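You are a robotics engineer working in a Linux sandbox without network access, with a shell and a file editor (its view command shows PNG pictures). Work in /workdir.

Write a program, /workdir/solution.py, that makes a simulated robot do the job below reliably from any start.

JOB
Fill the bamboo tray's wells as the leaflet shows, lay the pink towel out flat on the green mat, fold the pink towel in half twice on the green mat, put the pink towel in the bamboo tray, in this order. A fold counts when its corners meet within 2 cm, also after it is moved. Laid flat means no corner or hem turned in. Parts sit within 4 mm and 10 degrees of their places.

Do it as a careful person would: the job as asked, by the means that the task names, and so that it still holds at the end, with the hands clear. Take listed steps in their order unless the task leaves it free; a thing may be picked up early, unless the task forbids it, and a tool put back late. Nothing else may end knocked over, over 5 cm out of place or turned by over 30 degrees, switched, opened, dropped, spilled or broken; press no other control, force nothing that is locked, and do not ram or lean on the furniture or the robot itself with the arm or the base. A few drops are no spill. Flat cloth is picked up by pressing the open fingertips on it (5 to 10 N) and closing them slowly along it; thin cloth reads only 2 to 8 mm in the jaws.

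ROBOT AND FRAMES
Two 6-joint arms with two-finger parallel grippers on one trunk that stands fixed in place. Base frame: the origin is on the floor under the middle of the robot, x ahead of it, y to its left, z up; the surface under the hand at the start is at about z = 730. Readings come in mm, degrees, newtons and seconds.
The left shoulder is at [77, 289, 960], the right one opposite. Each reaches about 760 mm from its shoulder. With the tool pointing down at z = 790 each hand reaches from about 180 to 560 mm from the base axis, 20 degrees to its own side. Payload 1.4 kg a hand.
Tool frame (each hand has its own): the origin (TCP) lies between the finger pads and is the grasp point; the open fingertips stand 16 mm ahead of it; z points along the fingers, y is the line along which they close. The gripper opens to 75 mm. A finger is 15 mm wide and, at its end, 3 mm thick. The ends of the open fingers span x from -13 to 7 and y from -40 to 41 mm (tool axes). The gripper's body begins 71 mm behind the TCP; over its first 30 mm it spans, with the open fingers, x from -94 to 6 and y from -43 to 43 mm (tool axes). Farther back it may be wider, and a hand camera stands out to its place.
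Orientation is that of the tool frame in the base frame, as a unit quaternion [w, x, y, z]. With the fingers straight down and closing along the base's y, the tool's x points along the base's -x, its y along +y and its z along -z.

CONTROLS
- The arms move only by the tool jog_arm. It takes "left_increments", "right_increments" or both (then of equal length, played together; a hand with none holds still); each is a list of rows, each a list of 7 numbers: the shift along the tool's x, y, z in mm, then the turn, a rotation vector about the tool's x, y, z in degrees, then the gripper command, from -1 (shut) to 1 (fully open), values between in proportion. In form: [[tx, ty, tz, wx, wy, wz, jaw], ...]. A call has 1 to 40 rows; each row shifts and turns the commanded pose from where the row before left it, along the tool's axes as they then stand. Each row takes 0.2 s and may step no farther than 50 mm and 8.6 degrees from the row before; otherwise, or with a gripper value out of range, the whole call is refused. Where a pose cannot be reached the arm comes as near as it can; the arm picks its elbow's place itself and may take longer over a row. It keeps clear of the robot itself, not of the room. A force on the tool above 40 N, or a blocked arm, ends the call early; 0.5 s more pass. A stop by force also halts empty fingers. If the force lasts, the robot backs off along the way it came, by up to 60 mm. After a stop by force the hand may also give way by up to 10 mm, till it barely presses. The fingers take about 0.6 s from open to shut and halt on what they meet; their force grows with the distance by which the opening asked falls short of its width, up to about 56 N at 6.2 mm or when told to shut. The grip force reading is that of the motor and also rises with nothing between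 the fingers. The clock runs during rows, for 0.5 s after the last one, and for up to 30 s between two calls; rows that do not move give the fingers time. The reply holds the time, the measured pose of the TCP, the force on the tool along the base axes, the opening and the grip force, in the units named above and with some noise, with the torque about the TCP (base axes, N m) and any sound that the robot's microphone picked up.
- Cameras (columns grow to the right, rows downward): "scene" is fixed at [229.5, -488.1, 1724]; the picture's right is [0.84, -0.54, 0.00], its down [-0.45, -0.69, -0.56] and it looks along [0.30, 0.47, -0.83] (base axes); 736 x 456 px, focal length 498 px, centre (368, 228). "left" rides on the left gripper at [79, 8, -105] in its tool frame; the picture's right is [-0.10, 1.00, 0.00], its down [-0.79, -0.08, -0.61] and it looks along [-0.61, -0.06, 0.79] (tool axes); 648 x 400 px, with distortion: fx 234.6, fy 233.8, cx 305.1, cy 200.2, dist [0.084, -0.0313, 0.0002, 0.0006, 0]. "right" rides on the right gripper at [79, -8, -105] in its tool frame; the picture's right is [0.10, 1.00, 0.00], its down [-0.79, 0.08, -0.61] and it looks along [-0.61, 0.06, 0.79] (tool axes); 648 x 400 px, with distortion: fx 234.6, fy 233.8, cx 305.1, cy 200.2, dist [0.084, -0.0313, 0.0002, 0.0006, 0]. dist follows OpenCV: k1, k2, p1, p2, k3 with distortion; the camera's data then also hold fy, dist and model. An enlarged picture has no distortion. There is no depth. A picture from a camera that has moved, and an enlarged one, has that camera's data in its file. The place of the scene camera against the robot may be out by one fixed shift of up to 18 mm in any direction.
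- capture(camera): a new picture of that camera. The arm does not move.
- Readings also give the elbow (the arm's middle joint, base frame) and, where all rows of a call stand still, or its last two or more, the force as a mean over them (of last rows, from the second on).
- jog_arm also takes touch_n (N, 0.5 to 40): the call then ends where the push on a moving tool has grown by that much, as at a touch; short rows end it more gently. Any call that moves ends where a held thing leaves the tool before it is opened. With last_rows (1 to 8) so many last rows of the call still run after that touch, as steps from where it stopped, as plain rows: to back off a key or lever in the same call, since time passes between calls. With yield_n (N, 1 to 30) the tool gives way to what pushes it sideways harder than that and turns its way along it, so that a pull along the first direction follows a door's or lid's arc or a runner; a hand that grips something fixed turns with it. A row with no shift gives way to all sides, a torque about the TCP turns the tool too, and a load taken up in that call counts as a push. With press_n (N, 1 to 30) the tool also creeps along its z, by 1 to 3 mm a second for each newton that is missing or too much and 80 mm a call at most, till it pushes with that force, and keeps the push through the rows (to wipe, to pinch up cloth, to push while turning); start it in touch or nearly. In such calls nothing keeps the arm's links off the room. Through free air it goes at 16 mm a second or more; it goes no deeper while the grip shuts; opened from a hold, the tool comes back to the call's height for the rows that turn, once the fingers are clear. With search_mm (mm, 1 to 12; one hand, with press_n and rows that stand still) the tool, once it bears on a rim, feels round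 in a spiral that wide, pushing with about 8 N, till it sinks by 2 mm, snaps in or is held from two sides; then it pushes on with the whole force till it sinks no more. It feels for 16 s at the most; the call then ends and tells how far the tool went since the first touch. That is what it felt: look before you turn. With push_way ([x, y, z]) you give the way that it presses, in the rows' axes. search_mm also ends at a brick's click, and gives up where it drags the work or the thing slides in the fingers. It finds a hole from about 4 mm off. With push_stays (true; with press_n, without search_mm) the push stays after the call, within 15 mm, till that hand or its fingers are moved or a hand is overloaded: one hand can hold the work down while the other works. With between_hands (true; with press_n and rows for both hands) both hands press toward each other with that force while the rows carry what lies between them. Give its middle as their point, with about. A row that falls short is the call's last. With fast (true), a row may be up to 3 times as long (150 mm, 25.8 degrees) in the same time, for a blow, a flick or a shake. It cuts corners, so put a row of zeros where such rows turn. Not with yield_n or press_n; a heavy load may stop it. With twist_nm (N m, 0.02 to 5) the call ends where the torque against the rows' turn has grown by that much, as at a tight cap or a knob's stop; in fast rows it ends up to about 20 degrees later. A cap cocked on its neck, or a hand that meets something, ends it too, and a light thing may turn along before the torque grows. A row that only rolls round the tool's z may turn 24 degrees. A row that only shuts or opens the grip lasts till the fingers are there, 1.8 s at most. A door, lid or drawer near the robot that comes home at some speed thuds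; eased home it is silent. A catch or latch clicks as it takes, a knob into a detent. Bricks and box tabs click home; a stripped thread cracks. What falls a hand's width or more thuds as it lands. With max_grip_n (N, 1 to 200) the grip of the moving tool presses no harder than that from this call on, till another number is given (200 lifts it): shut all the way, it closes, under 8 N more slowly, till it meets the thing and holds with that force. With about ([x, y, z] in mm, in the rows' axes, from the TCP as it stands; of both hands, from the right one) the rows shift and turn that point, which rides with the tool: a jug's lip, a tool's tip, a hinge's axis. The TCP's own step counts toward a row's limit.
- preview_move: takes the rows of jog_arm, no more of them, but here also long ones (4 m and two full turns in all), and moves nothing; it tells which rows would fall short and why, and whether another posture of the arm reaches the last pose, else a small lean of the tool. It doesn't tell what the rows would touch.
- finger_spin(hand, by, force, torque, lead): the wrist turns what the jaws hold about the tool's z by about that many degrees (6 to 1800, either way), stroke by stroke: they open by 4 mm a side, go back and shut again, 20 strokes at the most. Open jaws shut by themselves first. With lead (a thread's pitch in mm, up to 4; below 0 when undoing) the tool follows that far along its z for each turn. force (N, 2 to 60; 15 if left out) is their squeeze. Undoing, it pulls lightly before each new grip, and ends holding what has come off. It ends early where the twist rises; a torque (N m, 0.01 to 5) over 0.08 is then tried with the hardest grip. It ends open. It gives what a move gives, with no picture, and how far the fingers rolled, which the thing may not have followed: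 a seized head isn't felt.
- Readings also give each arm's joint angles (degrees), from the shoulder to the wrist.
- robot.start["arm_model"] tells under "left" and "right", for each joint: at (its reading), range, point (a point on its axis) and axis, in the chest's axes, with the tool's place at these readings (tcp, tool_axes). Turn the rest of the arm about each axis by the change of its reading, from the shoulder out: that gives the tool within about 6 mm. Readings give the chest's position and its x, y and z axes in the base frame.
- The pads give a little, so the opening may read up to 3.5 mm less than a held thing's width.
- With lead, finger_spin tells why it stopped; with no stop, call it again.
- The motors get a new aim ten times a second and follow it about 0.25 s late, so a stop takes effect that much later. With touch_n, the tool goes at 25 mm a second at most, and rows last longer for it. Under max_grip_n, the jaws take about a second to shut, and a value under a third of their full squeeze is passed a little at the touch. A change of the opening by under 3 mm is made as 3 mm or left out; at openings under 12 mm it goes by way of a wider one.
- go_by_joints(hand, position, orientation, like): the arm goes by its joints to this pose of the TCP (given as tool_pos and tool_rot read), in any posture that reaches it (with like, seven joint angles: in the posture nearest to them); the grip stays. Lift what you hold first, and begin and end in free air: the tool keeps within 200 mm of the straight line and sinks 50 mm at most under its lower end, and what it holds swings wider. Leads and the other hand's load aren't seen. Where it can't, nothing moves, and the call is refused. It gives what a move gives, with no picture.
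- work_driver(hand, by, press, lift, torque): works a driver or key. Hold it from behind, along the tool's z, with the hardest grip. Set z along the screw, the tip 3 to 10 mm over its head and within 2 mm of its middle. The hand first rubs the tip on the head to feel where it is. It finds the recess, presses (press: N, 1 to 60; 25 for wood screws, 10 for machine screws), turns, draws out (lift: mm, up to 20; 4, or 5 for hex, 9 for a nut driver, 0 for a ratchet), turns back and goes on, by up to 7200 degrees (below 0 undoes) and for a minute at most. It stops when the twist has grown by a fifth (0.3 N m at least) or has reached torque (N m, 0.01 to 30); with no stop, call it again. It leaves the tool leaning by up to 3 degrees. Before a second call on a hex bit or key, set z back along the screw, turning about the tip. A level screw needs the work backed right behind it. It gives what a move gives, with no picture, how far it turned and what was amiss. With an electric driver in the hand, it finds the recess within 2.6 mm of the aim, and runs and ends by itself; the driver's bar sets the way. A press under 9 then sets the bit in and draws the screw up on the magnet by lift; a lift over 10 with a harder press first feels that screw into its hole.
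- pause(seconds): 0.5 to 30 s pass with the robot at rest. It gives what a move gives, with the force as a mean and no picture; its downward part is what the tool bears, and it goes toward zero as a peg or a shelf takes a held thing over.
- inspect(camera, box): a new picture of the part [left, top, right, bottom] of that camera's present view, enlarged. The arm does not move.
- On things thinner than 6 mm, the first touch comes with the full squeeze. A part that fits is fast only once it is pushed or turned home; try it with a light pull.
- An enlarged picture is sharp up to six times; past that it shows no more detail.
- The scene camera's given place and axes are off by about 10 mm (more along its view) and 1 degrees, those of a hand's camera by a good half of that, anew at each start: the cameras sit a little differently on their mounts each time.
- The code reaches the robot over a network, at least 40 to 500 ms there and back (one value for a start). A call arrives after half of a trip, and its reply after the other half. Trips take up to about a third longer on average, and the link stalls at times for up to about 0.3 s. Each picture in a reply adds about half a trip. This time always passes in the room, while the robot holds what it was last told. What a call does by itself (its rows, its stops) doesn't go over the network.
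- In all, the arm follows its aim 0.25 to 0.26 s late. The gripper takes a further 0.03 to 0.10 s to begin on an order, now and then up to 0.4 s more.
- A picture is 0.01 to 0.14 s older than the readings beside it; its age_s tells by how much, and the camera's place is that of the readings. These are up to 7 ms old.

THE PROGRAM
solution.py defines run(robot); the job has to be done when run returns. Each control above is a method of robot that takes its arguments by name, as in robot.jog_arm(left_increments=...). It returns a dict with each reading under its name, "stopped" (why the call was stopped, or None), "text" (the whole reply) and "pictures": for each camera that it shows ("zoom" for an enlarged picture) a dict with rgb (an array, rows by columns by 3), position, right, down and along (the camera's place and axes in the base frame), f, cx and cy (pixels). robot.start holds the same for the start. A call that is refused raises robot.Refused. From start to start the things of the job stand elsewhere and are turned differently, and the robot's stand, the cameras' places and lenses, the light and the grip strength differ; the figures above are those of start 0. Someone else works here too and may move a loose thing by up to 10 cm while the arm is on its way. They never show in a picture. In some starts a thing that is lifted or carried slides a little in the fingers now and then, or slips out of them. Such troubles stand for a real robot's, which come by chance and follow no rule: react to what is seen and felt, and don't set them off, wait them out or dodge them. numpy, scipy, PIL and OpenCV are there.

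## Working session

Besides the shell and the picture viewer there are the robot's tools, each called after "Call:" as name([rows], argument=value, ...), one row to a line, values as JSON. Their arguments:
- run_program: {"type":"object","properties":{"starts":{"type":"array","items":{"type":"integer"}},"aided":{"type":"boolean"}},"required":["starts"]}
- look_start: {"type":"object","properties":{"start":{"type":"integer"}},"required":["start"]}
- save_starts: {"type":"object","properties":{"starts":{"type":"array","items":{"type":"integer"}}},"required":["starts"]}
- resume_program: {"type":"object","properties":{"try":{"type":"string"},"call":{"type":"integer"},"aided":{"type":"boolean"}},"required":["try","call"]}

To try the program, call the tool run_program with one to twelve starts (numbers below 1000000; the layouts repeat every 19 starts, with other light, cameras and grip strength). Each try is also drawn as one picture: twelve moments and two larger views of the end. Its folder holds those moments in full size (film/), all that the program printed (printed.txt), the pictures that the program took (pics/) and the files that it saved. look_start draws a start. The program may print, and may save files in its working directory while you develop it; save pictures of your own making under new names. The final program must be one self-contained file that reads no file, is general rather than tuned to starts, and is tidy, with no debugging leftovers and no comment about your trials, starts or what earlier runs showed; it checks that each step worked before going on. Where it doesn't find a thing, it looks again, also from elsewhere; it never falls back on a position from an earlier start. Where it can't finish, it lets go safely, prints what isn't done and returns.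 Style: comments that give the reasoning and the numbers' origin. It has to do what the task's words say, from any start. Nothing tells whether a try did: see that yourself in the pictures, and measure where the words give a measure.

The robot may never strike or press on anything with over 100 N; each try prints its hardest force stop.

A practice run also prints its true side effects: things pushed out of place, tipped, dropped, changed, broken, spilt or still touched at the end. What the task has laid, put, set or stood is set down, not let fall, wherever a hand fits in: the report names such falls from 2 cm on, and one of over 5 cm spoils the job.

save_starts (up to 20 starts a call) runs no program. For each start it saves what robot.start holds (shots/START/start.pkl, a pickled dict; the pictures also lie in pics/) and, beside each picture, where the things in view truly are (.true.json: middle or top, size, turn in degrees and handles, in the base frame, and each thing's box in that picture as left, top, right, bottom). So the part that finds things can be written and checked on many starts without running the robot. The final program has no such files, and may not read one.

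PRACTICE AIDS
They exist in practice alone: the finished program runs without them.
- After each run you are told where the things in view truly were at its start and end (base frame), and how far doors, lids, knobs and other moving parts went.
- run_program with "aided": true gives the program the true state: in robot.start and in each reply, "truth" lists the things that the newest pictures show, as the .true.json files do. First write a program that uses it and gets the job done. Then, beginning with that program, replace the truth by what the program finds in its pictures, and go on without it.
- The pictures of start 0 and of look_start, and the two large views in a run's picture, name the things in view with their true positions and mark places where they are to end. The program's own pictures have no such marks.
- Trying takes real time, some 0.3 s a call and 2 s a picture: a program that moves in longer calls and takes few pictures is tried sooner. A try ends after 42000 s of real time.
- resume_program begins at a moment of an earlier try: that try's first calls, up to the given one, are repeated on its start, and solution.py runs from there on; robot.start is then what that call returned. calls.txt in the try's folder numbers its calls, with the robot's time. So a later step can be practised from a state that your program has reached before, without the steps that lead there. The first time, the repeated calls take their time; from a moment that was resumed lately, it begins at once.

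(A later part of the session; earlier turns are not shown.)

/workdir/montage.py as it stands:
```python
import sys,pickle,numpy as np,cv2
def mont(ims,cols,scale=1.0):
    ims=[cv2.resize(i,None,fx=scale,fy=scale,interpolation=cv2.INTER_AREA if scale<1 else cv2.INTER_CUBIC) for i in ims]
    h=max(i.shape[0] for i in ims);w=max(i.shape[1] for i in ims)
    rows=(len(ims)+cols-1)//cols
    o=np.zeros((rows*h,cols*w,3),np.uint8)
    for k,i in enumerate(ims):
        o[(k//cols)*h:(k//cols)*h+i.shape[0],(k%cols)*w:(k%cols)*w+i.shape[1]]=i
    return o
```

```bash
cd /workdir && cat p5_towel.py p9_run.py p0_doc.py build.py
```

```text
# ---------------------------------------------------------------------------------------------
# Seeing the towel
# ---------------------------------------------------------------------------------------------

TOWEL_LONG, TOWEL_SHORT = 418.0, 276.0  # measured on the towel lying flat
LAYER = 6.0  # what each layer adds to the folded towel's height

Tip = collections.namedtuple("Tip", "index point inward angle blunt sides square")


def sort_cloth(picture, points, mat):
    """Masks of the points that show the towel's pink, bare ground, glare on the mat (which only
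    the towel is bright enough for), and anything at all."""
    view = picture.colours(points) * ~behind_beam(points, picture.place)[..., None]
    u, v, _ = from_base(mat, points).transpose(2, 0, 1)
    glare = ((view[..., 0] > 240) & (view[..., 2] >= view[..., 1])
             & (in_box(u, v, MAT_HALF[0] - 15, MAT_HALF[1] - 15) > 0))
    pale = ndimage.binary_erosion((is_pale(view) > 0.7) & (is_pink(view) < 0.1) & ~glare,
                                  iterations=2)  # blurred edges are pale too, but thin
    bare = (is_mat(view) > 0.6) | (is_wood(view) > 0.8) | pale
    return np.array([is_pink(view) > 0.3, bare, glare, view.max(-1) > 8])


def evenly(line, step):
    """A closed line, smoothed a little and with its points `step` apart."""
    line = ndimage.gaussian_filter1d(line, 1.0, axis=0, mode="wrap")
    line = np.vstack([line, line[:1]])
    along = np.r_[0, np.cumsum(length(np.diff(line, axis=0)))]
    return np.stack([np.interp(np.arange(0, along[-1], step), along, k) for k in line.T], 1)


class Cloth:
    """The towel's footprint at the height z: what some picture shows pink and none shows bare,
    so that several views carve away what a heap's height adds to each."""

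    def __init__(self, pictures, mat, z):
        plan = Plan(mat[:2] - (350, 490), mat[:2] + (350, 490), 2)
        points = plan.points(z)
        pink, bare, glare, seen = np.any([sort_cloth(p, points, mat) for p in pictures], 0)
        labels, count = ndimage.label(ndimage.binary_opening((pink | glare) & ~bare, np.ones((3, 3))))
        self.area, self.z, self.mat = 0.0, z, mat.copy()
        if not count:
            return
        mask = labels == 1 + np.argmax(ndimage.sum(pink, labels, range(1, count + 1)))
        mask = ndimage.binary_fill_holes(ndimage.binary_closing(mask, np.ones((3, 3))))
        contour = max(cv2.findContours(np.uint8(mask), cv2.RETR_EXTERNAL, cv2.CHAIN_APPROX_NONE)[0],
                      key=len)[:, 0]
        self.area = mask.sum() * plan.cell**2
        self.whole = (ndimage.binary_dilation(mask, iterations=3) & ~mask & ~seen).sum() < 12
        self.outline = evenly(points[contour[:, 1], contour[:, 0]], 2.0)

    def tips(self):
        """Where the outline comes to a point, judged over 30 mm to either side. `blunt` is the
        angle over 10 mm: about 110 degrees for a true corner, and more for a rounded fold."""
        line = self.outline
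        before, after, *close = (unit(np.roll(line, k, 0) - line) for k in (15, -15, 5, -5))
        inward = unit(before + after)
        angle, blunt = (np.degrees(np.arccos(np.clip((a * b).sum(1), -1, 1)))
                        for a, b in ((before, after), close))
        blunt = ndimage.minimum_filter1d(blunt, 5, mode="wrap")
        winding = np.cross(line, np.roll(line, -1, 0))[:, 2].sum()
        angle[np.cross(after, before)[:, 2] * winding < 0] = 180  # a notch is no tip
        sharpest = (angle == ndimage.minimum_filter1d(angle, 21, mode="wrap")) & (angle < 140)
        tips = []
        for k in np.flatnonzero(sharpest):
            # A corner that lies out has two straight hems, 80 mm long at least, at a right angle.
            hems = [line.take(k + way * np.arange(5, 41), 0, mode="wrap") for way in (-1, 1)]
            sides = [unit(hem[-1] - hem[0]) for hem in hems]
            bow = max(abs(np.cross(hem - hem[0], side)[:, 2]).max() for hem, side in zip(hems, sides))
            square = ramp(abs(sides[0] @ sides[1]), 0.4, 0.15) * ramp(bow, 8, 3)
            tips.append(Tip(k, line[k], inward[k], angle[k], blunt[k], sides, square))
        return tips

    def shift_seen(self, picture, point, radius, expected=0 * Z):
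        """How far off a picture from close by shows the outline around a point to be, the nearest
        parts counting most; None if no shift within 25 mm of the expected one makes it fit."""
        plan, most = Plan(point[:2] - radius, point[:2] + radius + 0.5, 1), 25
        pink, bare, _, _ = sort_cloth(picture, plan.points(self.z), self.mat)
        votes = (1.0 * pink - bare) / (1 + (2.5 * length(plan.xy - point[:2]) / radius) ** 4)
        inside = np.full(np.array(votes.shape) + 2 * most, -1, np.float32)
        cv2.fillPoly(inside, [np.int32(((self.outline + expected)[:, :2] - plan.low + most)[:, ::-1].round())], 1)
        misfit = (abs(votes).sum() - cv2.matchTemplate(inside, np.float32(votes), cv2.TM_CCORR)) / 2
        shifts = most - np.indices(misfit.shape).transpose(1, 2, 0)
        best = np.unravel_index(np.argmin(misfit + min(4, radius / 20) * length(shifts)), misfit.shape)
        note("shift", shifts[best], misfit[best] / radius, abs(votes).sum() / radius**2)  # DEV
        fits = misfit[best] < 14 * radius and abs(shifts[best]).max() < most
        return vec(*shifts[best], 0) + expected if fits else None


class Sheet:
    """The four sides that fit a Cloth's outline best; dragging bows a hem by a centimetre, so
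    long sides are parabolas. `along` is the direction of the longer two that is nearest to a given
    way; `across` points to the right of it. corners[a][b] is at the end -along (a = 0) or +along
    (a = 1), and on the side -across or +across."""

    def __init__(self, cloth, way):
        _, (first, second), angle = cv2.minAreaRect(np.float32(cloth.outline[:, :2]))
        along = toward(angle + 90 * (second > first))
        along *= 1 if along @ way > 0 else -1
        axes = np.stack([along, np.cross(along, Z)])
        local = cloth.outline @ axes.T
        low, high = local.min(0), local.max(0)
        local, half = (local - (low + high) / 2), (high - low) / 2
        nearest = np.argmin(half - abs(local), 1)
        sides, self.waviness = {}, 0.0
        for k, side in itertools.product((0, 1), (0, 1)):
            some = local[(nearest == k) & ((local[:, k] > 0) == side) & (abs(local[:, 1 - k]) < half[1 - k] - 20)]
            sides[k, side] = np.poly1d(np.polyfit(some[:, 1 - k], some[:, k], 1 + (half[1 - k] > 120))
                                       if len(some) > 10 else 0)
            self.waviness = max([self.waviness, *abs(sides[k, side](some[:, 1 - k]) - some[:, k])])
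        self.corners = np.zeros((2, 2, 3))
        for a, b in itertools.product((0, 1), (0, 1)):
            meet = vec(0, 0)
            for k in (0, 1) * 3:
                meet[k] = np.clip(sides[k, (a, b)[k]](meet[1 - k]), -half[k] - 30, half[k] + 30)
            self.corners[a, b] = ((low + high) / 2 + meet) @ axes + MAT_Z * Z
        self.middle = self.corners.mean((0, 1))
        self.lengths = length(self.corners[1] - self.corners[0])
        self.widths = length(self.corners[:, 1] - self.corners[:, 0])
        self.along = unit((self.corners[1] - self.corners[0]).sum(0))
        self.across = np.cross(self.along, Z)
        # A corner that is turned in leaves a gap between the outline and where its sides meet.
        self.gaps = length((cloth.outline[:, None, None] - self.corners)[..., :2]).min(0)

    def measures(self, lengths, widths, gap):
        """Whether both long and both short sides lie within these bounds and no corner is missing."""
        return (all(lengths[0] < side < lengths[1] for side in self.lengths)
                and all(widths[0] < side < widths[1] for side in self.widths)
                and max(self.gaps.max(), self.waviness) < gap)


def long_hems(cloth):
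    """Pairs of tips, the left one first, by how likely they are the ends of a long hem: about as
    far apart as that hem is long, with the outline running straight from one to the other, and
    best of all square corners whose sides point at each other. A likely pair scores over -50."""
    def likelihood(pair):
        way = pair[0].point - pair[1].point
        first, last = sorted(tip.index for tip in pair)
        aside = np.roll(abs(np.cross(cloth.outline - pair[0].point, unit(way))[:, 2]), -first)
        bow = min(aside[:last - first].max(), aside[last - first:].max())
        score = -max(0.7 * (TOWEL_LONG - 10 - length(way)), 2.5 * (length(way) - TOWEL_LONG - 10), 0)
        score -= 1.5 * max(bow - 20, 0)
        for tip in pair:
            aligned = max(abs(side @ unit(way)) for side in tip.sides)
            score += 40 * tip.square * ramp(aligned, 0.85, 0.97) - max(tip.angle - 100, 0) / 2
        return score

    pairs = itertools.combinations(sorted(cloth.tips(), key=lambda tip: -tip.point[1]), 2)
    return sorted(((likelihood(pair), *pair) for pair in pairs), key=lambda entry: -entry[0])


def see_towel(rig, expected, layers=1):
    """Looks at the towel where it is expected, from at least two sides and until all of its
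    outline has been seen. If it is not there, the whole mat is searched."""
    mat, pictures = rig.calibration.mat, []
    thirds = [to_base(mat, [(u - 60, v + dv, MAT_Z) for u in (-200, 0, 150) for dv in (-150, 150)])
              for v in (250, -250, 0)]
    for _ in range(7):
        pictures.append(look_over(rig, expected, pictures))
        cloth = Cloth(pictures, rig.calibration.mat, MAT_Z + min(layers * LAYER - 1, 16))
        if cloth.area > 0.08 * TOWEL_LONG * TOWEL_SHORT:
            expected = cloth.outline[::15]
            if cloth.whole and len(pictures) >= 2 + (layers == 1 and cloth.area < 0.4 * TOWEL_LONG * TOWEL_SHORT):
                keep("cloth", pictures[-1], outline=cloth.outline, tips=[tuple(t)[1:] for t in cloth.tips()], area=cloth.area)  # DEV
                return cloth
        elif thirds:
            expected = thirds.pop(0)
    raise Trouble("the towel cannot be seen whole")


# ---------------------------------------------------------------------------------------------
# The job
# ---------------------------------------------------------------------------------------------

def run(robot):
    rig = Rig(robot)
    rig = make_rig(robot)  # DEV
    left_to_do = "the wells are not all filled, and the towel is not folded and in the tray"
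    try:
        pictures = survey(rig)
        heap = Cloth(pictures, rig.calibration.mat, MAT_Z + LAYER)
        fill_wells(rig)
        left_to_do = "the towel is not folded and in the tray"
        rig.standing = [(0, WELL_V, 100, 20)]
        fold_towel(rig, heap.outline[::15] if heap.area else circle(at_height(heap.mat, MAT_Z), 200, 12)[:, 0])
        print("The job is done.")
    except (Trouble, robot.Refused) as trouble:
        note(_tb.format_exc())  # DEV
        print(f"Not done: {left_to_do} ({trouble}).")
    try:
        release(rig)
        rig.travel({hand: rest_pose(hand) for hand in HANDS}, {hand: FULL_OPENING for hand in HANDS})
    except (Trouble, robot.Refused) as trouble:
        print(f"The hands could not be brought to rest ({trouble}).")
"""Fills the bamboo tray's wells, lays the pink towel out, folds it twice and puts it in the tray.

The arms' readings are some degrees off, so the program first calibrates both arms and their
cameras on the outlines of the mat and the tray, and refines that with every later picture. Each
step is aimed from close by and looked at afterwards; one that did not work is tried again.
Lengths are in mm, angles in degrees, forces in newtons.
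"""
import sys,glob,re
mode=sys.argv[1] if len(sys.argv)>1 else 'dev'
parts=sorted(glob.glob('p[1-8]_*.py'))
body=''.join(open(p).read() for p in parts)
if mode=='final':
    src=open('p0_doc.py').read()+body+open('p9_run.py').read()
    src=''.join(l for l in src.splitlines(True) if not l.rstrip().endswith('# DEV'))
else:
    src=open('devhead.py').read()+body+open('exphead.py').read()+open('p9_run.py' if mode=='dev' else mode).read()
    src+='''
_run=run
def run(robot):
    try: _run(robot)
    except Exception as e: note(_tb.format_exc()); print('EXC',repr(e)[:200])
    finally: finish()
'''
open('solution.py','w').write(src); compile(src,'solution.py','exec')
open('lib.py','w').write('def note(*a):\n    if VERBOSE[0]: print(*a)\nVERBOSE=[0]\ndef keep(*a,**k): pass\n'+body)
```

```bash
cd /workdir && cat p3_move.py
```

```text
# ---------------------------------------------------------------------------------------------
# Moving. All poses here are true ones; the calibration turns them into the robot's own.
# ---------------------------------------------------------------------------------------------

# How far friction leaves each joint behind its command, measured on moves through free air.
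LAG = vec(0.08, 0.28, 0.2, 0.42, 0.35, 0.42)
ROW_SECONDS, ROWS_A_CALL = 0.2, 40
FULL_OPENING = 75.0
PARTS_TOP = 816.0  # no part stands higher, in the tray or in its well
# The hand's bulk in tool axes, from the job's text: fingertips, the corners of the gripper's
# body with its rails, the camera, and the wrist's motors.
HAND_POINTS = np.array(
    [(x, y, 16) for x in (-13, 7) for y in (-12, 12)]
    + [(x, y, z) for x in (-94, 6) for y in (-55, 55) for z in (-71, -101)]
    + [(x, y, z) for x in (62, 102) for y in (-28, 28) for z in (-85, -128)]
    + [(-44 + x, y, -180) for x, y in ((-70, 0), (70, 0), (0, -70), (0, 70))], float)


def eased(count):
    """`count` fractions up to 1 that speed up over the first two rows and slow down over the last
    three, so that the soft joints do not overshoot and what hangs in the hand does not swing."""
    k = np.arange(count)
    speed = np.minimum(1, np.minimum((k + 1) / 2.5, (count - k) / 3.5))
    return np.cumsum(speed) / speed.sum()


class Rig:
    """The robot, with what is known about it and the table."""

    def __init__(self, robot):
        self.robot = robot
        self.calibration = Calibration(robot.start)
        self.leaflet = None
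        self.standing = [(0, 0, *TRAY_HALF)]  # where parts stand in the tray: u, v and half sizes
        self.joints, self.width, self.jaw, self.aim = {}, {}, {}, {}
        self._read(robot.start)
        for hand in HANDS:
            self.aim[hand] = self.joints[hand]
            self.jaw[hand] = min(self.width[hand] + 0.5, FULL_OPENING)

    def _read(self, reply):
        self.reply = reply
        for hand in HANDS:
            if hand + "_tool_pos" in reply:
                self.joints[hand] = inverse(hand, vec(*reply[hand + "_tool_pos"]),
                                            from_quaternion(reply[hand + "_tool_rot"]))
                self.width[hand] = reply[hand + "_width"]

    def pose(self, hand):
        return forward(hand, self.joints[hand] + self.calibration.offsets(hand))

    def joints_for(self, hand, place, axes):
        return inverse(hand, place, axes) - self.calibration.offsets(hand)

    def room(self, hand, place, axes):
        """How freely the hand can take this pose: the least of its joints' room (degrees) and of
        half its distance (mm) from the things around. Below zero it can't."""
        q = self.joints_for(hand, place, axes)
        if joint_room(q) < 0:
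            return joint_room(q)
        points = place + HAND_POINTS @ axes.T
        # The robot keeps its hands off the beam by its own readings, and 11 mm farther than here.
        read_place, read_axes = forward(hand, q)
        both = np.vstack([points, read_place + HAND_POINTS @ read_axes.T - 11 * X])
        gaps = [np.maximum(both[:, 0] - BEAM_FRONT - 15, both[:, 2] - BEAM_TOP - 10).min(),
                points[4:, 2].min() - MAT_Z - 8]
        # It does not keep the camera off the shoulder and the upper arm, 55 mm in radius.
        upper_arm = UPPER_ARM * (turn(Z * q[0]) @ turn(Y * q[1]))[:, 2]
        from_shoulder = points - ARM_BASE[hand]
        part = np.clip(from_shoulder @ upper_arm / UPPER_ARM**2, 0, 1)
        gaps.append(length(from_shoulder - part[:, None] * upper_arm).min() - 80)
        if self.leaflet is not None:
            # It leans back by about 25 degrees and is 265 mm high; 15 mm are kept from it.
            u, v, z = from_base(self.leaflet, points).T
            gaps.append(np.max([0.4 * (z - MAT_Z) - u, abs(v) - LEAFLET_HALF,
                                z - MAT_Z - 265], 0).min() - 15)
        u, v, z = from_base(self.calibration.tray, points[4:]).T
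        for at_u, at_v, half_u, half_v, top in [(0, 0, *TRAY_HALF, RACK_Z)] + [
                (*box, PARTS_TOP) for box in self.standing]:
            gaps.append(np.max([abs(u - at_u) - half_u, abs(v - at_v) - half_v, z - top], 0).min() - 6)
        return min(joint_room(q), min(gaps) / 2)

    def _rows(self, hand, joint_rows, openings):
        """jog_arm rows that lead the joints through these angles. Each joint is commanded ahead
        by its lag, to the side that it moves to. Also gives how far each joint last went one way."""
        before = self.joints[hand]
        lead, run = self.aim[hand] - before, np.zeros(6)
        place, axes = forward(hand, before + lead)
        rows = []
        for q, opening in zip(joint_rows, openings):
            step = q - before
            run = np.where(step * run < 0, 0, run) + step
            lead = lead + (LAG * np.sign(step) - lead) * (1 - np.exp(-abs(step) / 0.2))
            new_place, new_axes = forward(hand, q + lead)
            rows.append([*((new_place - place) @ axes), *turn_vector(axes.T @ new_axes),
                         2 * opening / FULL_OPENING - 1])
            before, place, axes = q, new_place, new_axes
        self.aim[hand], self.jaw[hand] = before + lead, openings[-1]
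        return [[round(float(number), 4) for number in row] for row in rows], run

    def play(self, joint_rows, openings=None, rest=0, **options):
        """Runs rows of joint angles for one hand or both, then `rest` still rows. `openings`
        gives a hand's opening in mm, as one number or one for each row. True if nothing stopped it."""
        rows, runs = {}, {}
        for hand, qs in joint_rows.items():
            opening = np.broadcast_to((openings or {}).get(hand, self.jaw[hand]), len(qs))
            rows[hand], runs[hand] = self._rows(hand, [*qs] + [qs[-1]] * rest,
                                                [*opening] + [opening[-1]] * rest)
        for first in range(0, len(qs) + rest, ROWS_A_CALL):
            self._read(self.robot.jog_arm(**{hand + "_increments": some[first:first + ROWS_A_CALL]
                                             for hand, some in rows.items()}, **options))
            if self.reply["stopped"]:
                break
        # The command itself is not reported. After a stop or a press it is where the hand is;
        # otherwise a joint that has been moving shows by how much the reckoning has drifted.
        for hand, run in runs.items():
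            lead, due = self.aim[hand] - self.joints[hand], LAG * np.sign(run)
            lead = np.where(abs(run) > 1, due + np.clip((lead - due) / 2, -LAG, LAG),
                            np.clip(lead, -1.5 * LAG, 1.5 * LAG))
            self.aim[hand] = self.joints[hand] + lead * (not self.reply["stopped"]
                                                         and "press_n" not in options)
        return not self.reply["stopped"]

    def move(self, paths, speed=150.0, openings=None, rest=0, **options):
        """Leads one hand or both in straight lines through lists of poses, equally many for each.
        `speed` is in mm a second; turning by a degree takes as long as going 5 mm."""
        keys = {hand: [self.pose(hand), *poses] for hand, poses in paths.items()}
        legs = np.max([[max(length(b[0] - a[0]), 5 * length(turn_vector(a[1].T @ b[1])), 1e-3)
                        for a, b in zip(poses, poses[1:])] for poses in keys.values()], 0)
        steady = legs.sum() / (speed * ROW_SECONDS)
        count = math.ceil(steady + min(2.2, 2 * steady))
        phases = np.interp(eased(count) * legs.sum(), np.r_[0, np.cumsum(legs)],
                           range(len(legs) + 1))
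        joint_rows = {hand: [] for hand in keys}
        for hand, poses in keys.items():
            for phase in phases:
                leg = min(int(phase), len(legs) - 1)
                (a, a_axes), (b, b_axes), part = poses[leg], poses[leg + 1], phase - leg
                q = self.joints_for(hand, a + part * (b - a),
                                    a_axes @ turn(part * turn_vector(a_axes.T @ b_axes)))
                if joint_room(q) < min(-3, joint_room(self.joints[hand]) - 1):
                    note("out of reach", hand, a + part * (b - a), q)  # DEV
                    raise Trouble(f"the way is out of the {hand} arm's reach")
                joint_rows[hand].append(q)
        return self.play(joint_rows, openings, rest, **options)

    def _arc(self, hand, goal, count, bulge):
        """Joint angles from here to the goal's, which always stays within reach. The way is lifted
        where it would dip below the lower of its ends, and bulges (outward, upward) in its middle."""
        start, rows = self.joints[hand], []
        floor = min(forward(hand, start)[0][2], forward(hand, goal)[0][2], 900)
        for part in eased(count):
            q = start + part * (goal - start)
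            place, axes = forward(hand, q)
            place = at_height(place, max(place[2], floor))
            rows.append(inverse(hand, place + math.sin(math.pi * part)
                                * (bulge[0] * toward(q[0]) + bulge[1] * Z), axes))
        return rows

    def travel(self, goals, openings=None, rest=1):
        """Takes empty hands to poses, each by the first way that has room, or else the roomiest."""
        ways = {}
        for hand, pose in goals.items():
            goal, options = self.joints_for(hand, *pose), []
            enough = min(0, self.room(hand, *self.pose(hand)), self.room(hand, *pose)) - 1
            for bulge in ((0, 0), (0, 60), (60, 40), (-60, 60), (120, 60), (60, 140), (-60, 140)):
                options.append((min(self.room(hand, *forward(hand, q + self.calibration.offsets(hand)))
                                    for q in self._arc(hand, goal, 20, bulge)), bulge))
                if options[-1][0] >= enough:
                    break
            if len(options) > 1: note("bulge", hand, options)  # DEV
            ways[hand] = goal, max(options)[1]
        for count in range(3, 120):
            joint_rows, longest = {}, 0
            for hand, (goal, bulge) in ways.items():
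                joint_rows[hand] = self._arc(hand, goal, count, bulge)
                poses = [forward(hand, q) for q in [self.joints[hand], *joint_rows[hand]]]
                longest = max([longest] + [max(length(b[0] - a[0]) / 44,
                                               length(turn_vector(a[1].T @ b[1])) / 6.8)
                                           for a, b in zip(poses, poses[1:])])
            if longest <= 1:  # rows stay short of jog_arm's limits, with the lead added
                break
        if not self.play(joint_rows, openings, rest):
            raise Trouble("an arm was stopped on its way: " + self.reply["stopped"])

    def settle(self, goals, within=1.0, tries=4):
        """Corrects until the readings put the fingertips within so many mm of their goals."""
        for _ in range(tries):
            off = {hand: [pose] for hand, pose in goals.items()
                   if length(self.pose(hand)[0] - pose[0]) > within}
            if not off:
                return
            self.move(off, speed=60)

    def shift(self, offsets, speed=100.0, **options):
        """Moves hands by offsets, without turning them."""
        return self.move({hand: [(self.pose(hand)[0] + offset, self.pose(hand)[1])]
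                          for hand, offset in offsets.items()}, speed, **options)

    def grip(self, openings, **options):
        """Only opens or shuts: each hand goes through its openings (mm), one a row."""
        openings = {hand: np.atleast_1d(some) for hand, some in openings.items()}
        return self.play({hand: [self.joints[hand]] * len(some) for hand, some in openings.items()},
                         openings, **options)

    def snap(self, hand, box=None):
        """A picture from a hand's camera; with `box`, that part of it enlarged."""
        if box is None:
            data = self.robot.capture(camera=hand)["pictures"][hand]
        else:
            data = self.robot.inspect(camera=hand, box=[int(b) for b in box])["pictures"]["zoom"]
        return self.calibration.take(data, hand)

    def look(self, hand):
        """A whole picture with the hand itself blacked out, placed by the edges it shows."""
        picture = self.snap(hand)
        picture.rgb[picture.hand_mask(self.width[hand])] = 0
        self.calibration.loosen_tray()
        picture.fitted = self.calibration.observe(picture)
        keep("look", picture)  # DEV
        return picture

    def close_up(self, picture, points, margin):
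        """An enlarged picture of the points, from where the whole `picture` was just taken."""
        pixels = picture.project(np.asarray(points))
        low = np.clip(pixels.min(0) - margin, 0, picture.size - 40)
        high = np.clip(pixels.max(0) + margin, low + 40, picture.size)
        close = self.snap(picture.hand, [*low, *high])
        keep("close", close)  # DEV
        return close


# ---------------------------------------------------------------------------------------------
# The first look round
# ---------------------------------------------------------------------------------------------

SIDE = {"left": 1, "right": -1}
TIPS_BOX = (195, 110, 415, 246)  # holds both open fingertips wherever the camera sits on its mount
# Views for the left hand, mirrored for the right: place, heading, pitch and roll. They are high
# above the table, on its near half, and differ in every joint so that the offsets show.
SURVEY_VIEWS = (((260, 210, 1000), 0, 8, 0), ((330, 330, 990), -50, 10, 12),
                ((300, 170, 960), 35, 5, -12), ((370, 260, 930), -10, 12, 0))
SPARE_VIEWS = (((300, 480, 1000), -20, 12, 0), ((380, 180, 1020), 60, 15, 0))


def mirrored(hand, place, heading, pitch, roll):
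    s = SIDE[hand]
    return vec(*place) * (1, s, 1), attitude(s * heading, pitch, s * roll)


def rest_pose(hand):
    """Above the near edge of the table on the hand's own side, out of the other's way."""
    return mirrored(hand, (250, 400, 980), 10, 5, 0)


def fit_best(calibration, part, spread, guesses, pictures, outline):
    """Fits the pictures from each guess of the mat's or the tray's pose. Gives, best first, how
    many points of that outline fitted and the calibration that goes with it."""
    before, fits = (calibration.state, calibration.cov), []
    for guess in guesses:
        calibration.state, calibration.cov = before[0].copy(), before[1].copy()
        calibration.forget(part, spread, guess)
        fitted = calibration.observe(*pictures)
        fits.append((fitted[outline], calibration.state, calibration.cov))
    calibration.state, calibration.cov = before
    note("fits", guesses, [int(fit[0]) for fit in fits])  # DEV
    return sorted(fits, key=lambda fit: -fit[0])


def adopt(calibration, fit, pictures):
    calibration.state, calibration.cov = fit[1:]
    for picture in pictures:
        calibration.observe(picture)


def fit_mat(rig, pictures):
    """Finds the mat and fits it to the pictures. Uncalibrated views disagree by centimetres, so
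    besides the best placement the best one square to the robot is tried, for either hand's views."""
    guesses = [find_mat(pictures, range(-20, 21, 2)), find_mat(pictures, [0])]
    guesses += [find_mat([p for p in pictures if p.hand == hand], [0]) for hand in HANDS]
    guesses = [guess for k, guess in enumerate(guesses)
               if all(length((guess - other) * (1, 1, 6)) > 30 for other in guesses[:k])]
    best = fit_best(rig.calibration, Calibration.MAT, (25, 25, 3), guesses, pictures, 0)[0]
    found = best[0] > 35 * len(pictures)  # a true fit has 60 points a picture or more
    if found:
        adopt(rig.calibration, best, pictures)
    return found


def fit_tray(rig, pictures):
    """Finds the tray anew and fits it to the pictures. The end with the wells is the one at which
    clearly more of their rims fit."""
    pose = find_tray(pictures)
    if pose is None:
        return False
    best, other = fit_best(rig.calibration, Calibration.TRAY, (15, 15, 4),
                           [pose, pose - 180 * Z], pictures, 2)
    found = best[0] > 30 + 1.5 * other[0]
    if found:
        adopt(rig.calibration, best, pictures)
    return found


def refit_tray(rig, pictures):
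    """Fits a tray that has been shifted. Its wells may be filled by now, so the end that has them
    is taken to point about as it did."""
    pose = find_tray(pictures)
    if pose is not None:
        pose[2] = rig.calibration.tray[2] + wrap(pose[2] - rig.calibration.tray[2], 180)
        best, = fit_best(rig.calibration, Calibration.TRAY, (15, 15, 4), [pose], pictures, 1)
        if best[0] > 30 * len(pictures):
            adopt(rig.calibration, best, pictures)


def survey(rig):
    """Calibrates both hands and finds the mat, the tray and the leaflet. Gives the pictures."""
    calibration = rig.calibration
    pictures, tip_views, uncalibrated = [], {hand: [] for hand in HANDS}, set(HANDS)
    for number, view in enumerate(SURVEY_VIEWS + SPARE_VIEWS, 1):
        rig.travel({hand: mirrored(hand, *view) for hand in HANDS},
                   {hand: FULL_OPENING for hand in HANDS}, rest=2)
        for hand in HANDS:
            pictures.append(rig.snap(hand))
            if hand in uncalibrated:
                tip_views[hand].append(rig.snap(hand, TIPS_BOX))
        if number < len(SURVEY_VIEWS):
            continue
        for hand in sorted(uncalibrated):
            tips = find_fingertips(tip_views[hand])
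            if tips is not None and calibration.fit_fingertips(tip_views[hand][-1], tips):
                uncalibrated.remove(hand)
        for picture in pictures:
            calibration.pose(picture)
            if picture.hand not in uncalibrated:
                picture.rgb[picture.hand_mask(FULL_OPENING)] = 0
        if not uncalibrated and fit_mat(rig, pictures) and fit_tray(rig, pictures):
            rig.leaflet = find_leaflet(pictures)
            for picture in pictures: keep("survey", picture)  # DEV
            return pictures
    raise Trouble("the fingertips, the mat or the tray could not be made out")


def other(hand):
    return HANDS[hand == "left"]


def near_other(hand, point):
    """Whether a hand over this point would come too near the other one at its rest."""
    return length((point - rest_pose(other(hand))[0])[:2]) < 230


def look_over(rig, points, earlier=(), hands=HANDS):
    """Takes an empty hand to where its camera sees the most of the points, as steeply as it can
    and from another side than the earlier pictures did, and gives the picture."""
    middle, options = points.mean(0), []
    for hand in hands:
        radial = bearing(middle - ARM_BASE[hand])
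        mount, mount_axes = rig.calibration.camera_in_tool(hand)
        for swing, back, height in itertools.product((0, -35, 35, -70, 70), (30, 110, 190, 270),
                                                     (380, 310)):
            eye = at_height(middle, MAT_Z + height) - back * toward(radial + swing)
            # The picture is clear of the fingers from the tool's axis to 38 degrees ahead of it.
            axes = attitude(radial + swing, math.degrees(math.atan2(back, height)) - 19)
            pose = eye - axes @ mount, axes
            if rig.room(hand, *pose) < 3 or near_other(hand, pose[0]):
                continue
            local = (points - eye) @ axes @ mount_axes
            across, down = local[:, 0] / local[:, 2], local[:, 1] / local[:, 2]
            seen = ((abs(across) < 1.1) & (down > -0.76) & ~behind_beam(points, eye)
                    & (down < np.where(abs(across) < 0.15, 0.3, -0.15)))
            fresh = min([length(eye - picture.place) for picture in earlier] + [220]) / 220
            options.append((seen.mean() + 0.6 * fresh - back / 1000 - abs(swing) / 700
                            - length(pose[0] - rig.pose(hand)[0]) / 4000, hand, pose))
    if not options:
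        raise Trouble("no camera can be brought over the place to be looked at")
    _, hand, pose = max(options, key=lambda option: option[0])
    rig.travel({hand: pose, other(hand): rest_pose(other(hand))}, {hand: FULL_OPENING}, rest=2)
    return rig.look(hand)
```

```bash
cd /workdir && cat exphead.py devhead.py; cat lg last kv.py
```

```text
def corners(): return truth('pink towel','own_corners')
def tw(tag):
    if not _D['truth']: return
    C=corners(); note('TOWEL',tag,C.round().astype(int).tolist(),truth('pink towel','lies_open'),'top',truth('pink towel','top_z'),'sides',[int(length(C[i]-C[(i+1)%4])) for i in range(4)],[int(length(C[i]-C[i+2])) for i in range(2)])
def shot(rig,tag,P=None,rad=330):
    scene(rig,tag,corners().mean(0) if P is None else P,rad); tw(tag)
def ccal(rig): return to_base(rig.calibration.mat,corners()-at_height(truth('green mat','top'),0))
def own(rig,hand,tag): keep(tag,rig.snap(hand,(145,50,465,250)))
def park(rig,h): rig.travel({h:mirrored(h,(330,300,1230),0,45,0)})
NAMES=['base coat bottle','colour coat bottle','gloss coat bottle','nail oil bottle','sanding block']
USE_TRUTH=[False]
def dev_in_tray(rig,name):
    """true place of a thing, carried over to the calibration's frame by way of the tray"""
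    T=truth('bamboo tray'); tp=vec(T[0],T[1],float(truth('bamboo tray','yaw')))
    for t in _D['truth']:
        if t['name']=='bamboo tray' and 'centre' in t: tp[2]=t['yaw']
    return to_base(rig.calibration.tray,from_base(tp,truth(name)))
def dev_spots(rig,spots,first=0):
    if not _D['truth'] or any(truth(n) is None for n in NAMES): return spots
    tr=[dev_in_tray(rig,n)-37*Z for n in NAMES[first:first+len(spots)]]
    note('SPOTERR',[((f-t)[:2].round().astype(int).tolist(),round(float(s),2)) for (f,s),t in zip(spots,tr)])
    return [(at_height(t,ground_at(rig.calibration.tray,t)),1) for t in tr] if USE_TRUTH[0] else spots
def dev_held(rig,held,tag,number=None,look=False):
    f=held.foot(); s=''; t=''
    if number is not None: s=(f-well_of(rig.calibration,number))@turn(Z*rig.calibration.tray[2])
    if look and _D['truth']:
        n=NAMES[PARTS.index(held.part)]
        t=('true centre-model',(dev_in_tray(rig,n)-37*Z-f)@rig.pose(held.hand)[1],'tilt',truth(n,'tilt'))
    note('HELD',tag,'w',rig.width[held.hand],held.foot_in_tool if tag=='gripped' else s,'F',rig.reply.get(held.hand+'_ft_force'),*t)
def variant(**d):
    L=open('/workdir/queue.txt').read().strip().split('\n'); open('/workdir/queue.txt','w').write('\n'.join(L[1:]))
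    v=eval('dict('+L[0]+')'); note('VAR',v); d.update(v); return type('V',(),d)
def old(rig): rig.calibration.empty_wells=set(range(5)); rig.standing=[(0,0,*TRAY_HALF)]
def quad(tag,ref=0,order=(0,3,2,1),way=Y):
    """corners from bottom to top: (along way, across, height)"""
    C=corners(); s=np.cross(way,Z); P=C[:,:2]; mx=max(length(P[i]-P[j]) for i in range(4) for j in range(4))
    note('Q',tag,*[(int(round((C[k]-C[ref])@way)),int(round((C[k]-C[ref])@s)),int(C[k][2]-730)) for k in order],'max',int(round(mx)),'ref',C[ref][:2].round())
def dev_quad(tag,way):
    if not _D['truth']: return
    C=corners(); o=np.argsort(C[:,2]); s=np.cross(way,Z); P=C[:,:2]; mx=max(length(P[i]-P[j]) for i in range(4) for j in range(4))
    note('Q',tag,*[(int(round((C[k]-C[o[0]])@way)),int(round((C[k]-C[o[0]])@s)),int(C[k][2]-730)) for k in o],'max',int(round(mx)))
def dev_pinch(rig,hand,tag,p):
    s=''
    if tag!='pressed': keep(tag,rig.snap(hand),tip=tip_of(rig,hand),width=rig.width[hand])
    if _D['truth'] and tag!='above':
        C=ccal(rig); t=tip_of(rig,hand); A=rig.pose(hand)[1]; h=unit(at_height(-A[:,0],0))
        for k in np.argsort(length(C-t))[:2]:
            if length(C[k]-t)<170: s+=f' c{k}'+str(vec((C[k]-t)@h,(C[k]-t)@np.cross(Z,h),C[k][2]-730).round())
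    if tag!='above': note('PINCH',hand,tag,tip_of(rig,hand)-p,'w',rig.width[hand],s)
def dev_hang(rig):
    for hand in HANDS:
        keep('hang',rig.snap(hand),tip=tip_of(rig,hand),width=rig.width[hand])
    if not _D['truth']: return True
    for hand in HANDS:
        C=ccal(rig); t=tip_of(rig,hand)
        note('HANG',hand,*[f'c{k}'+str((C[k]-t).round())+f' {length(C[k]-t):.0f}' for k in np.argsort(length(C-t))[:2]])
    return True
def dev_sheet(rig,done,cloth,sh):
    note('SHEET',done,'area',int(cloth.area/1000),'L',sh.lengths.round(),'W',sh.widths.round(),'gaps',sh.gaps.ravel().round(),'wav',round(float(sh.waviness),1),'mid',sh.middle[:2].round(),'dir',round(bearing(sh.along)))
    if not _D['truth']: return
    tw('seen'); C=corners()
    if done==1:
        for k in np.argsort(C[:,2])[:4]:
            j=min((j for j in range(4) if j!=k),key=lambda j:length(C[j]-C[k]))
            if (C[j][2],j)>(C[k][2],k): note('F1',round(float((C[j]-C[k])@sh.along)),round(float((C[j]-C[k])@sh.across)))
    if done>=2: dev_quad('seen',sh.along)
def dev_look(rig,tag,along,hand='left'):
    if _D['truth']: keep(tag,rig.snap(hand),tip=tip_of(rig,hand),width=rig.width[hand]); dev_quad(tag,along)
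def dev_end(rig,strip,cloth,shift,seen):
    if not _D['truth']: return
    C=ccal(rig); k=np.argmin(C[:,2]); A=np.stack([strip.along,strip.across]).T; _KEPT[-1].update(tag='end',tip=tip_of(rig,'left'),width=rig.width['left'])
    note('END','guess',shift@A,'seen',None if seen is None else seen@A,'true',[((C[k]-strip.corners[1,0])@A).round() for k in np.argsort(C[:,2])[:2]])
def qpinch(rig,hand,point,axes,opening,force):
    rig.travel({hand: tip_pose(point + 60 * Z, axes)}, {hand: opening})
    above = tip_pose(point + (18 + 10 * abs(axes[2, 0]) + opening / 2 * abs(axes[2, 1])) * Z, axes)
    rig.move({hand: [above]}, 120, {hand: opening}); rig.settle({hand: above}, within=1.5, tries=2)
    for _ in range(4):
        before = tip_of(rig, hand)[2]
        press_down(rig, hand, force, [opening] * 8)
        if tip_of(rig, hand)[2] > before - 1.5 or tip_of(rig, hand)[2] < MAT_Z + 2: break
    openings = np.linspace(opening, 0, 9)[1:]
    while len(openings) and not press_down(rig, hand, force, openings):
        openings = openings[1:][openings[1:] < rig.width[hand] - 2]
def dev_regrip(rig,hand,force):
    g=lambda:(rig.width[hand],rig.reply[hand+'_gripper_force'])
    if rig.width[hand]<1 or g()[1]>30: return
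    a=g(); rig.grip({hand:0},max_grip_n=45); b=g(); c=None
    if b[1]<30:
        rig.grip({hand:0},max_grip_n=200); press_down(rig,hand,force,[14,0,0]); c=g()
    note('REGRIP',a,b,c)
def dev_fold(rig,tag):
    if not _D['truth']: return True
    C=ccal(rig); s=''
    for h in HANDS:
        t=tip_of(rig,h); ks=[k for k in range(4) if (C[k][1]>C[:,1].mean())==(h=='left')]
        if tag=='hang': _D[h]=sorted(ks,key=lambda k:length(C[k]-t))
        a,b=_D[h]; s+=f' | {h[0]} w{rig.width[h]} '+(f'held{(C[a]-t).round()} ' if tag in('hang','down') else '')+(f'top-bot {(C[a]-C[b])[:2].round()} z{C[a][2]-730:.0f},{C[b][2]-730:.0f}' if tag in('down','free') else f'low{(C[b]-730*Z).round()}')
    note('FOLD',tag,s)
    if hasattr(rig,'scene0') and tag in _D.get('show',()): scene(rig,tag,at_height(C.mean(0),780),300)
    return True
def dev_below(rig,below):
    if _D['truth']: note('BELOW',*[None if below[h] is None else (below[h]-ccal(rig)[_D[h][1]]).round() for h in HANDS])
def dev_span(rig,tag):
    note('SPAN',tag,length(tip_of(rig,'left')-tip_of(rig,'right')),*[(rig.width[h],rig.reply[h+'_gripper_force'],rig.reply[h+'_ft_force'][1]) for h in HANDS]); tw(tag); return True
def dev_f1(rig,tag):
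    note('LEAN',*[round(float(np.degrees(np.arcsin(-rig.pose(h)[1][0,2])))) for h in HANDS])

def dev_views(rig,corner,along):
    if not _D['truth']: return
    dev_quad('combed',along); across=np.cross(along,Z)
    for tag,d,dist,pitch,up in (('A',along-0.45*across,270,0,70),('B',-along+0.6*across,190,15,55),('C',across-0.3*along,170,10,60)):
        d=unit(d); A=attitude(bearing(d),pitch); m=rig.calibration.camera_in_tool('left')[0]
        P=corner-dist*d-A@m; P[2]=MAT_Z+up+16
        if rig.room('left',P,A)<1: note('noview',tag); continue
        rig.travel({'left':(P+40*Z,A)},{'left':75},rest=0); rig.move({'left':[(P,A)]},rest=2)
        p=rig.look('left'); keep('v'+tag,p)
        pts=[corner+a*along+b*across+z*Z for a in(-70,35) for b in(-35,70) for z in(0,35)]
        keep('z'+tag,rig.close_up(p,pts,2)); rig.shift({'left':60*Z},200)
def last_cloth(run,call,rig):
    K=_pk.load(open(f'/workdir/runs/{run}/kept.pkl','rb')); d=[k for k in K if k['tag']=='cloth' and k['n']<=call][-1]
    c=Cloth.__new__(Cloth); c.outline=d['outline']; c.area=d['area']; c.z=d['outline'][0,2]; c.mat=rig.calibration.mat.copy(); return c
def layers(): 
    if 'order' not in _D: _D['order']=np.argsort(corners()[:,2])
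    return _D['order']
def lq(tag,way):
    C=corners(); o=layers(); s=np.cross(way,Z); P=C[:,:2]; mx=max(length(P[i]-P[j]) for i in range(4) for j in range(4))
    note('Q',tag,*[(int(round((C[k]-C[o[0]])@way)),int(round((C[k]-C[o[0]])@s)),int(C[k][2]-730)) for k in o],'max',int(round(mx)))
import pickle as _pk, time as _time, os as _os, traceback as _tb, copy as _copy
import numpy as _np
_np.set_printoptions(suppress=True, linewidth=200, precision=1)
_LOG=open('log.txt','w'); _KEPT=[]; _STATES={}; _D={'n':0,'t':0,'truth':None,'rig':None,'t0':_time.time()}
def note(*a):
    _LOG.write(f"#{_D['n']} {_D['t']:.0f}s "+' '.join(str(round(x,1)) if isinstance(x,float) else str(x) for x in a)+'\n'); _LOG.flush()
def keep(tag,picture,**extra):
    d={k:v for k,v in picture.__dict__.items() if k!='rgb'}
    d.update(extra); d.update(tag=tag,n=_D['n'],truth=_D['truth'],rgb=picture.rgb.round().astype('uint8'))
    import cv2
    d['rgb']=cv2.imencode('.png',d['rgb'])[1]
    if _D['rig'] is not None: d['state']=_D['rig'].calibration.state.copy()
    _KEPT.append(d)
def truth(name,key='centre'):
    for t in _D['truth'] or []:
        if t['name']==name and key in t: return _np.array(t[key])
class Proxy:
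    def __init__(s,robot): s._r=robot; s.start=robot.start; s.Refused=robot.Refused; _D['truth']=robot.start.get('truth')
    def __getattr__(s,name):
        f=getattr(s._r,name)
        def call(**k):
            if _D['rig'] is not None:
                _STATES[_D['n']]=_copy.deepcopy({a:b for a,b in _D['rig'].__dict__.items() if a not in('robot','reply','calibration')}|{'cal':_D['rig'].calibration.__dict__})
            _D['n']+=1; r=f(**k); _D['t']=r.get('t',_D['t'])
            if r.get('truth'):
                old={(t['name'],'centre' in t):t for t in _D['truth'] or []}; old.update({(t['name'],'centre' in t):t for t in r['truth']}); _D['truth']=list(old.values())
            if name not in('capture','inspect'):
                extra=[l[:170] for l in r['text'].split('\n') if not l.startswith(('left_','right_','chest','t:','right joints','left joints'))]
                hs=[h for h in('left','right') if h+'_increments' in k]
                note('  jog',len(k.get(hs[0]+'_increments')) if hs else name,{a:b for a,b in k.items() if 'incr' not in a} or '',*[f"{h[0]} {r[h+'_tool_pos']} F{r[h+'_ft_force']} w{r[h+'_width']} g{r[h+'_gripper_force']}" for h in hs],extra or '')
            return r
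        return call
def scene(rig,tag='scene',P=None,rad=300):
    if P is None: d=rig.robot.capture(camera='scene')['pictures']['scene']; rig.scene0={k:v for k,v in d.items() if k!='rgb'}
    else:
        c=rig.scene0; dd=_np.array(P,float)-c['position']; z=dd@c['along']; u=c['cx']+c['f']*(dd@c['right'])/z; v=c['cy']+c['f']*(dd@c['down'])/z; r=c['f']*rad/z
        u=min(max(u,20),716); v=min(max(v,20),436)
        d=rig.robot.inspect(camera='scene',box=[int(x) for x in(max(0,u-r),max(0,v-r*.62),min(736,u+r),min(456,v+r*.62))])['pictures']['zoom']
    keep(tag,Picture(d))
def make_rig(robot,resume=None):
    robot=Proxy(robot)
    if resume is None:
        rig=Rig(robot); rig.scene0={k:v for k,v in robot.start['pictures']['scene'].items() if k!='rgb'}
    else:
        st=_pk.load(open(f'/workdir/runs/{resume[0]}/states.pkl','rb'))[resume[1]]
        rig=Rig.__new__(Rig); rig.calibration=Calibration.__new__(Calibration); rig.calibration.__dict__.update(st.pop('cal')); rig.__dict__.update(st); rig.robot=robot; _D['n']=resume[1]
        rig._read(robot.start); rig.aim=dict(rig.joints)
    _D['rig']=rig; return rig
def finish():
    if _D['rig'] is not None: _STATES[_D['n']]=_copy.deepcopy({a:b for a,b in _D['rig'].__dict__.items() if a not in('robot','reply','calibration')}|{'cal':_D['rig'].calibration.__dict__})
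    note('real time',_time.time()-_D['t0']); _pk.dump(_KEPT,open('kept.pkl','wb')); _pk.dump(_STATES,open('states.pkl','wb'))
#!/bin/bash
# lg run [pattern] : log without noise
f=$(ls -d /workdir/runs/*$1 | tail -1); grep -v -e ' observe ' -e ' fits ' $f/log.txt | grep -E "${2:-.}" | cut -c1-${3:-200}
#!/bin/bash
# last n regex [width]: logs of the last n runs
for f in $(ls -d /workdir/runs/* | tail -$1); do echo "== $(basename $f)"; grep -v -e ' observe ' -e ' fits ' $f/log.txt | grep -E "$2" | cut -c1-${3:-200}; done
"""kept.pkl viewer: kv.py run [sel] [cols] [width]; sel = tag names or indices (comma list, a:b ranges)"""
import sys,pickle,glob,numpy as np,cv2
import lib
from montage import mont
def folder(s):
    g=sorted(glob.glob('/workdir/runs/*'+s)) if not s[0].isdigit() or '_' not in s else sorted(glob.glob('/workdir/runs/'+s))
    return g[-1]
def kept(s):
    out=[]
    for d in pickle.load(open(folder(s)+'/kept.pkl','rb')):
        p=lib.Picture.__new__(lib.Picture); p.__dict__.update(d); p.rgb=cv2.imdecode(d['rgb'],1).astype(np.float32); out.append(p)
    return out
def u8(a): return np.ascontiguousarray(np.clip(a,0,255).astype(np.uint8))
def save(name,rgb): cv2.imwrite('/workdir/v/'+name+'.png',u8(rgb)[:,:,::-1])
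def tr(p,name,key='centre'):
    for t in p.truth or []:
        if t['name']==name and key in t: return np.array(t[key])
def label(im,text):
    im=u8(im); cv2.putText(im,text,(4,16),0,0.55,(0,0,0),3); cv2.putText(im,text,(4,16),0,0.55,(255,255,0),1); return im
def select(K,sel):
    idx=[]
    for s in sel.split(','):
        if ':' in s: idx+=list(range(len(K)))[slice(*[int(x) if x else None for x in s.split(':')])]
        elif s.lstrip('-').isdigit(): idx.append(int(s)%len(K))
        else: idx+=[i for i,p in enumerate(K) if p.tag.startswith(s)]
    return sorted(set(idx))
if __name__=='__main__':
    K=kept(sys.argv[1])
    if len(sys.argv)<3: print(' '.join(f'{i}:{p.tag}#{p.n}' for i,p in enumerate(K))); sys.exit()
    idx=select(K,sys.argv[2]); cols=int(sys.argv[3]) if len(sys.argv)>3 else 3; w=int(sys.argv[4]) if len(sys.argv)>4 else 500
    save('a',mont([label(cv2.resize(K[i].rgb,None,fx=w/K[i].rgb.shape[1],fy=w/K[i].rgb.shape[1],interpolation=cv2.INTER_AREA),f'{i} {K[i].tag} #{K[i].n}') for i in idx],cols))
```

```bash
cd /workdir && diff <(sed -n '/^SKEW\|^def fold_along/,/^def in_tray/p' runs/093_start2/solution.py) <(sed -n '/^SKEW\|^def fold_along/,/^def in_tray/p' p6_cloth.py)
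```

```text
0a1,3
> SKEW = 10
> 
> 
14c17
<     plans = [plan_pinch(rig, hand, end - 13 * SIDE[hand] * sheet.along, bearing(-SIDE[hand] * sheet.along))
---
>     plans = [plan_pinch(rig, hand, end - 14 * SIDE[hand] * sheet.along, bearing(-SIDE[hand] * sheet.along) + SKEW)
32c35
<                 and bring(rig, way((-15, 136, 0), (70, 105, 5), (120, 62, 18), (150, 36, 28), (170, 14, 32)), 110, rest=1)):
---
>                 and bring(rig, way((-15, 136, 0), (60, 105, 5), (105, 62, 18), (132, 37, 28), (150, 17, 32)), 110, rest=1)):
59c62
<     goal = goal - (FLAP_INSET + FLAP_OPENING / 2 - 7) * alongs[1] - 3 * hems[1]
---
>     goal = goal - (FLAP_INSET + FLAP_OPENING / 2) * alongs[1] + 3 * hems[1]
95,120d97
< def slide_packet(rig, packet, work):
<     """The left hand presses its open fingertips on the packet and slides it toward the right hand,
<     turning it till its hems face that arm. Cloth clings to cloth more than to the mat, so the
<     layers move as one."""
<     first = bearing(packet.along)
<     turned = wrap(-135 - first)
<     for y in range(130, 300, 15):
<         stages = [(packet.middle + part * (vec(work[0] + 150, y, MAT_Z) - packet.middle), part * turned)
<                   for part in np.linspace(0, 1, 7)]
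<         if tray_gap(rig, np.vstack([circle(place, 130, 16)[:, 0] for place, _ in stages])) > 5:
<             break
< 
<     def poses(heading, z):
<         return [tip_pose(place + z * Z, attitude(heading + angle)) for place, angle in stages]
< 
<     heading = max(range(-180, 180, 15), key=lambda h: min(rig.room("left", *pose) for pose in poses(h, 15)))
<     rig.travel({"left": poses(heading, HOVER)[0], "right": rest_pose("right")}, {"left": FULL_OPENING})
<     rig.move({"left": poses(heading, 4 * LAYER + 10)[:1]}, 120)
<     press_down(rig, "left", 3, [FULL_OPENING] * 8)
<     note("SLIDE", stages[-1], heading, tip_of(rig, "left"))  # DEV
<     rig.move({"left": poses(heading, tip_of(rig, "left")[2] - MAT_Z)[1:]}, 140, press_n=3)
<     note("SLID", tip_of(rig, "left"), rig.reply["left_ft_force"])  # DEV
<     rig.shift({"left": 90 * Z}, 120)
<     return stages[-1][0], toward(first + turned)
< 
< 
126c103
< def plan_packet(rig, packet):
---
> def plan_packet(rig, hems, along):
131,132c108
<     point = packet.corners[1].mean(0) - 32 * packet.along - OFF_MIDDLE * packet.across
<     tray, options = rig.calibration.tray, []
---
>     point, tray, options = hems - 32 * along + OFF_MIDDLE * np.cross(Z, along), rig.calibration.tray, []
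135c111
<         for at, angle in ((point, bearing(packet.along)), (to_base(tray, (0, -26, 0)), tray[2] + end)):
---
>         for at, angle in ((point, bearing(along)), (to_base(tray, (0, -26, 0)), tray[2] + end)):
141a118,151
> 
> 
> def slide_packet(rig, packet):
>     """The left hand presses its open fingertips on the packet and slides it within the right hand's
>     reach. Cloth clings to cloth more than to the mat, so the layers move as one; but turning twists
>     the top one a little, so the packet is turned no more than it must be."""
>     def poses(stages, heading, z):
>         return [tip_pose(place + z * Z, attitude(heading + angle)) for place, angle in stages]
> 
>     slides = itertools.product(range(-120, 81, 20), range(-320, 21, 20), range(0, 181, 20))
>     for x, y, turned in sorted(slides, key=lambda slide: math.hypot(*slide[:2]) + 4 * slide[2]):
>         stages = [(packet.middle + part * vec(x, y, 0), part * turned) for part in np.linspace(0, 1, 6)]
>         swept = np.vstack([place + (packet.corners.reshape(4, 3) - packet.middle) @ turn(Z * angle).T
>                            for place, angle in stages])
>         # The packet lags behind the hand by a tenth of the way and of the turn.
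>         along = turn(Z * 0.9 * turned) @ packet.along
>         hems = packet.middle + 0.9 * vec(x, y, 0) + packet.lengths.mean() / 2 * along
>         if (length((hems - ARM_BASE["right"])[:2]) < 600 and tray_gap(rig, [*swept, *(swept[-4:] + swept[[-3, -1, -4, -2]]) / 2]) > 12
>                 and (abs(from_base(rig.calibration.mat, swept)[:, :2]) < MAT_HALF).all()
>                 and all(plan_packet(rig, hems + 12 * way, along)[0].cost <= 15 for way in (Y, X, -X))):
>             room, heading = max((min(rig.room("left", *pose) for pose in poses(stages, heading, 15)), heading)
>                                 for heading in range(-180, 180, 15))
>             if room > 1:
>                 break
>     else:
>         raise Trouble("the folded towel cannot be brought within the right hand's reach")
>     rig.travel({"left": poses(stages, heading, HOVER)[0], "right": rest_pose("right")}, {"left": FULL_OPENING})
>     rig.move({"left": poses(stages, heading, 4 * LAYER + 10)[:1]}, 120)
>     press_down(rig, "left", 3, [FULL_OPENING] * 8)
>     note("SLIDE", x, y, turned, heading, tip_of(rig, "left"))  # DEV
>     rig.move({"left": poses(stages, heading, tip_of(rig, "left")[2] - MAT_Z)[1:]}, 160, press_n=3)
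>     note("SLID", tip_of(rig, "left"), rig.reply["left_ft_force"])  # DEV
>     rig.shift({"left": 90 * Z}, 120)
>     return stages[-1][0], along
```

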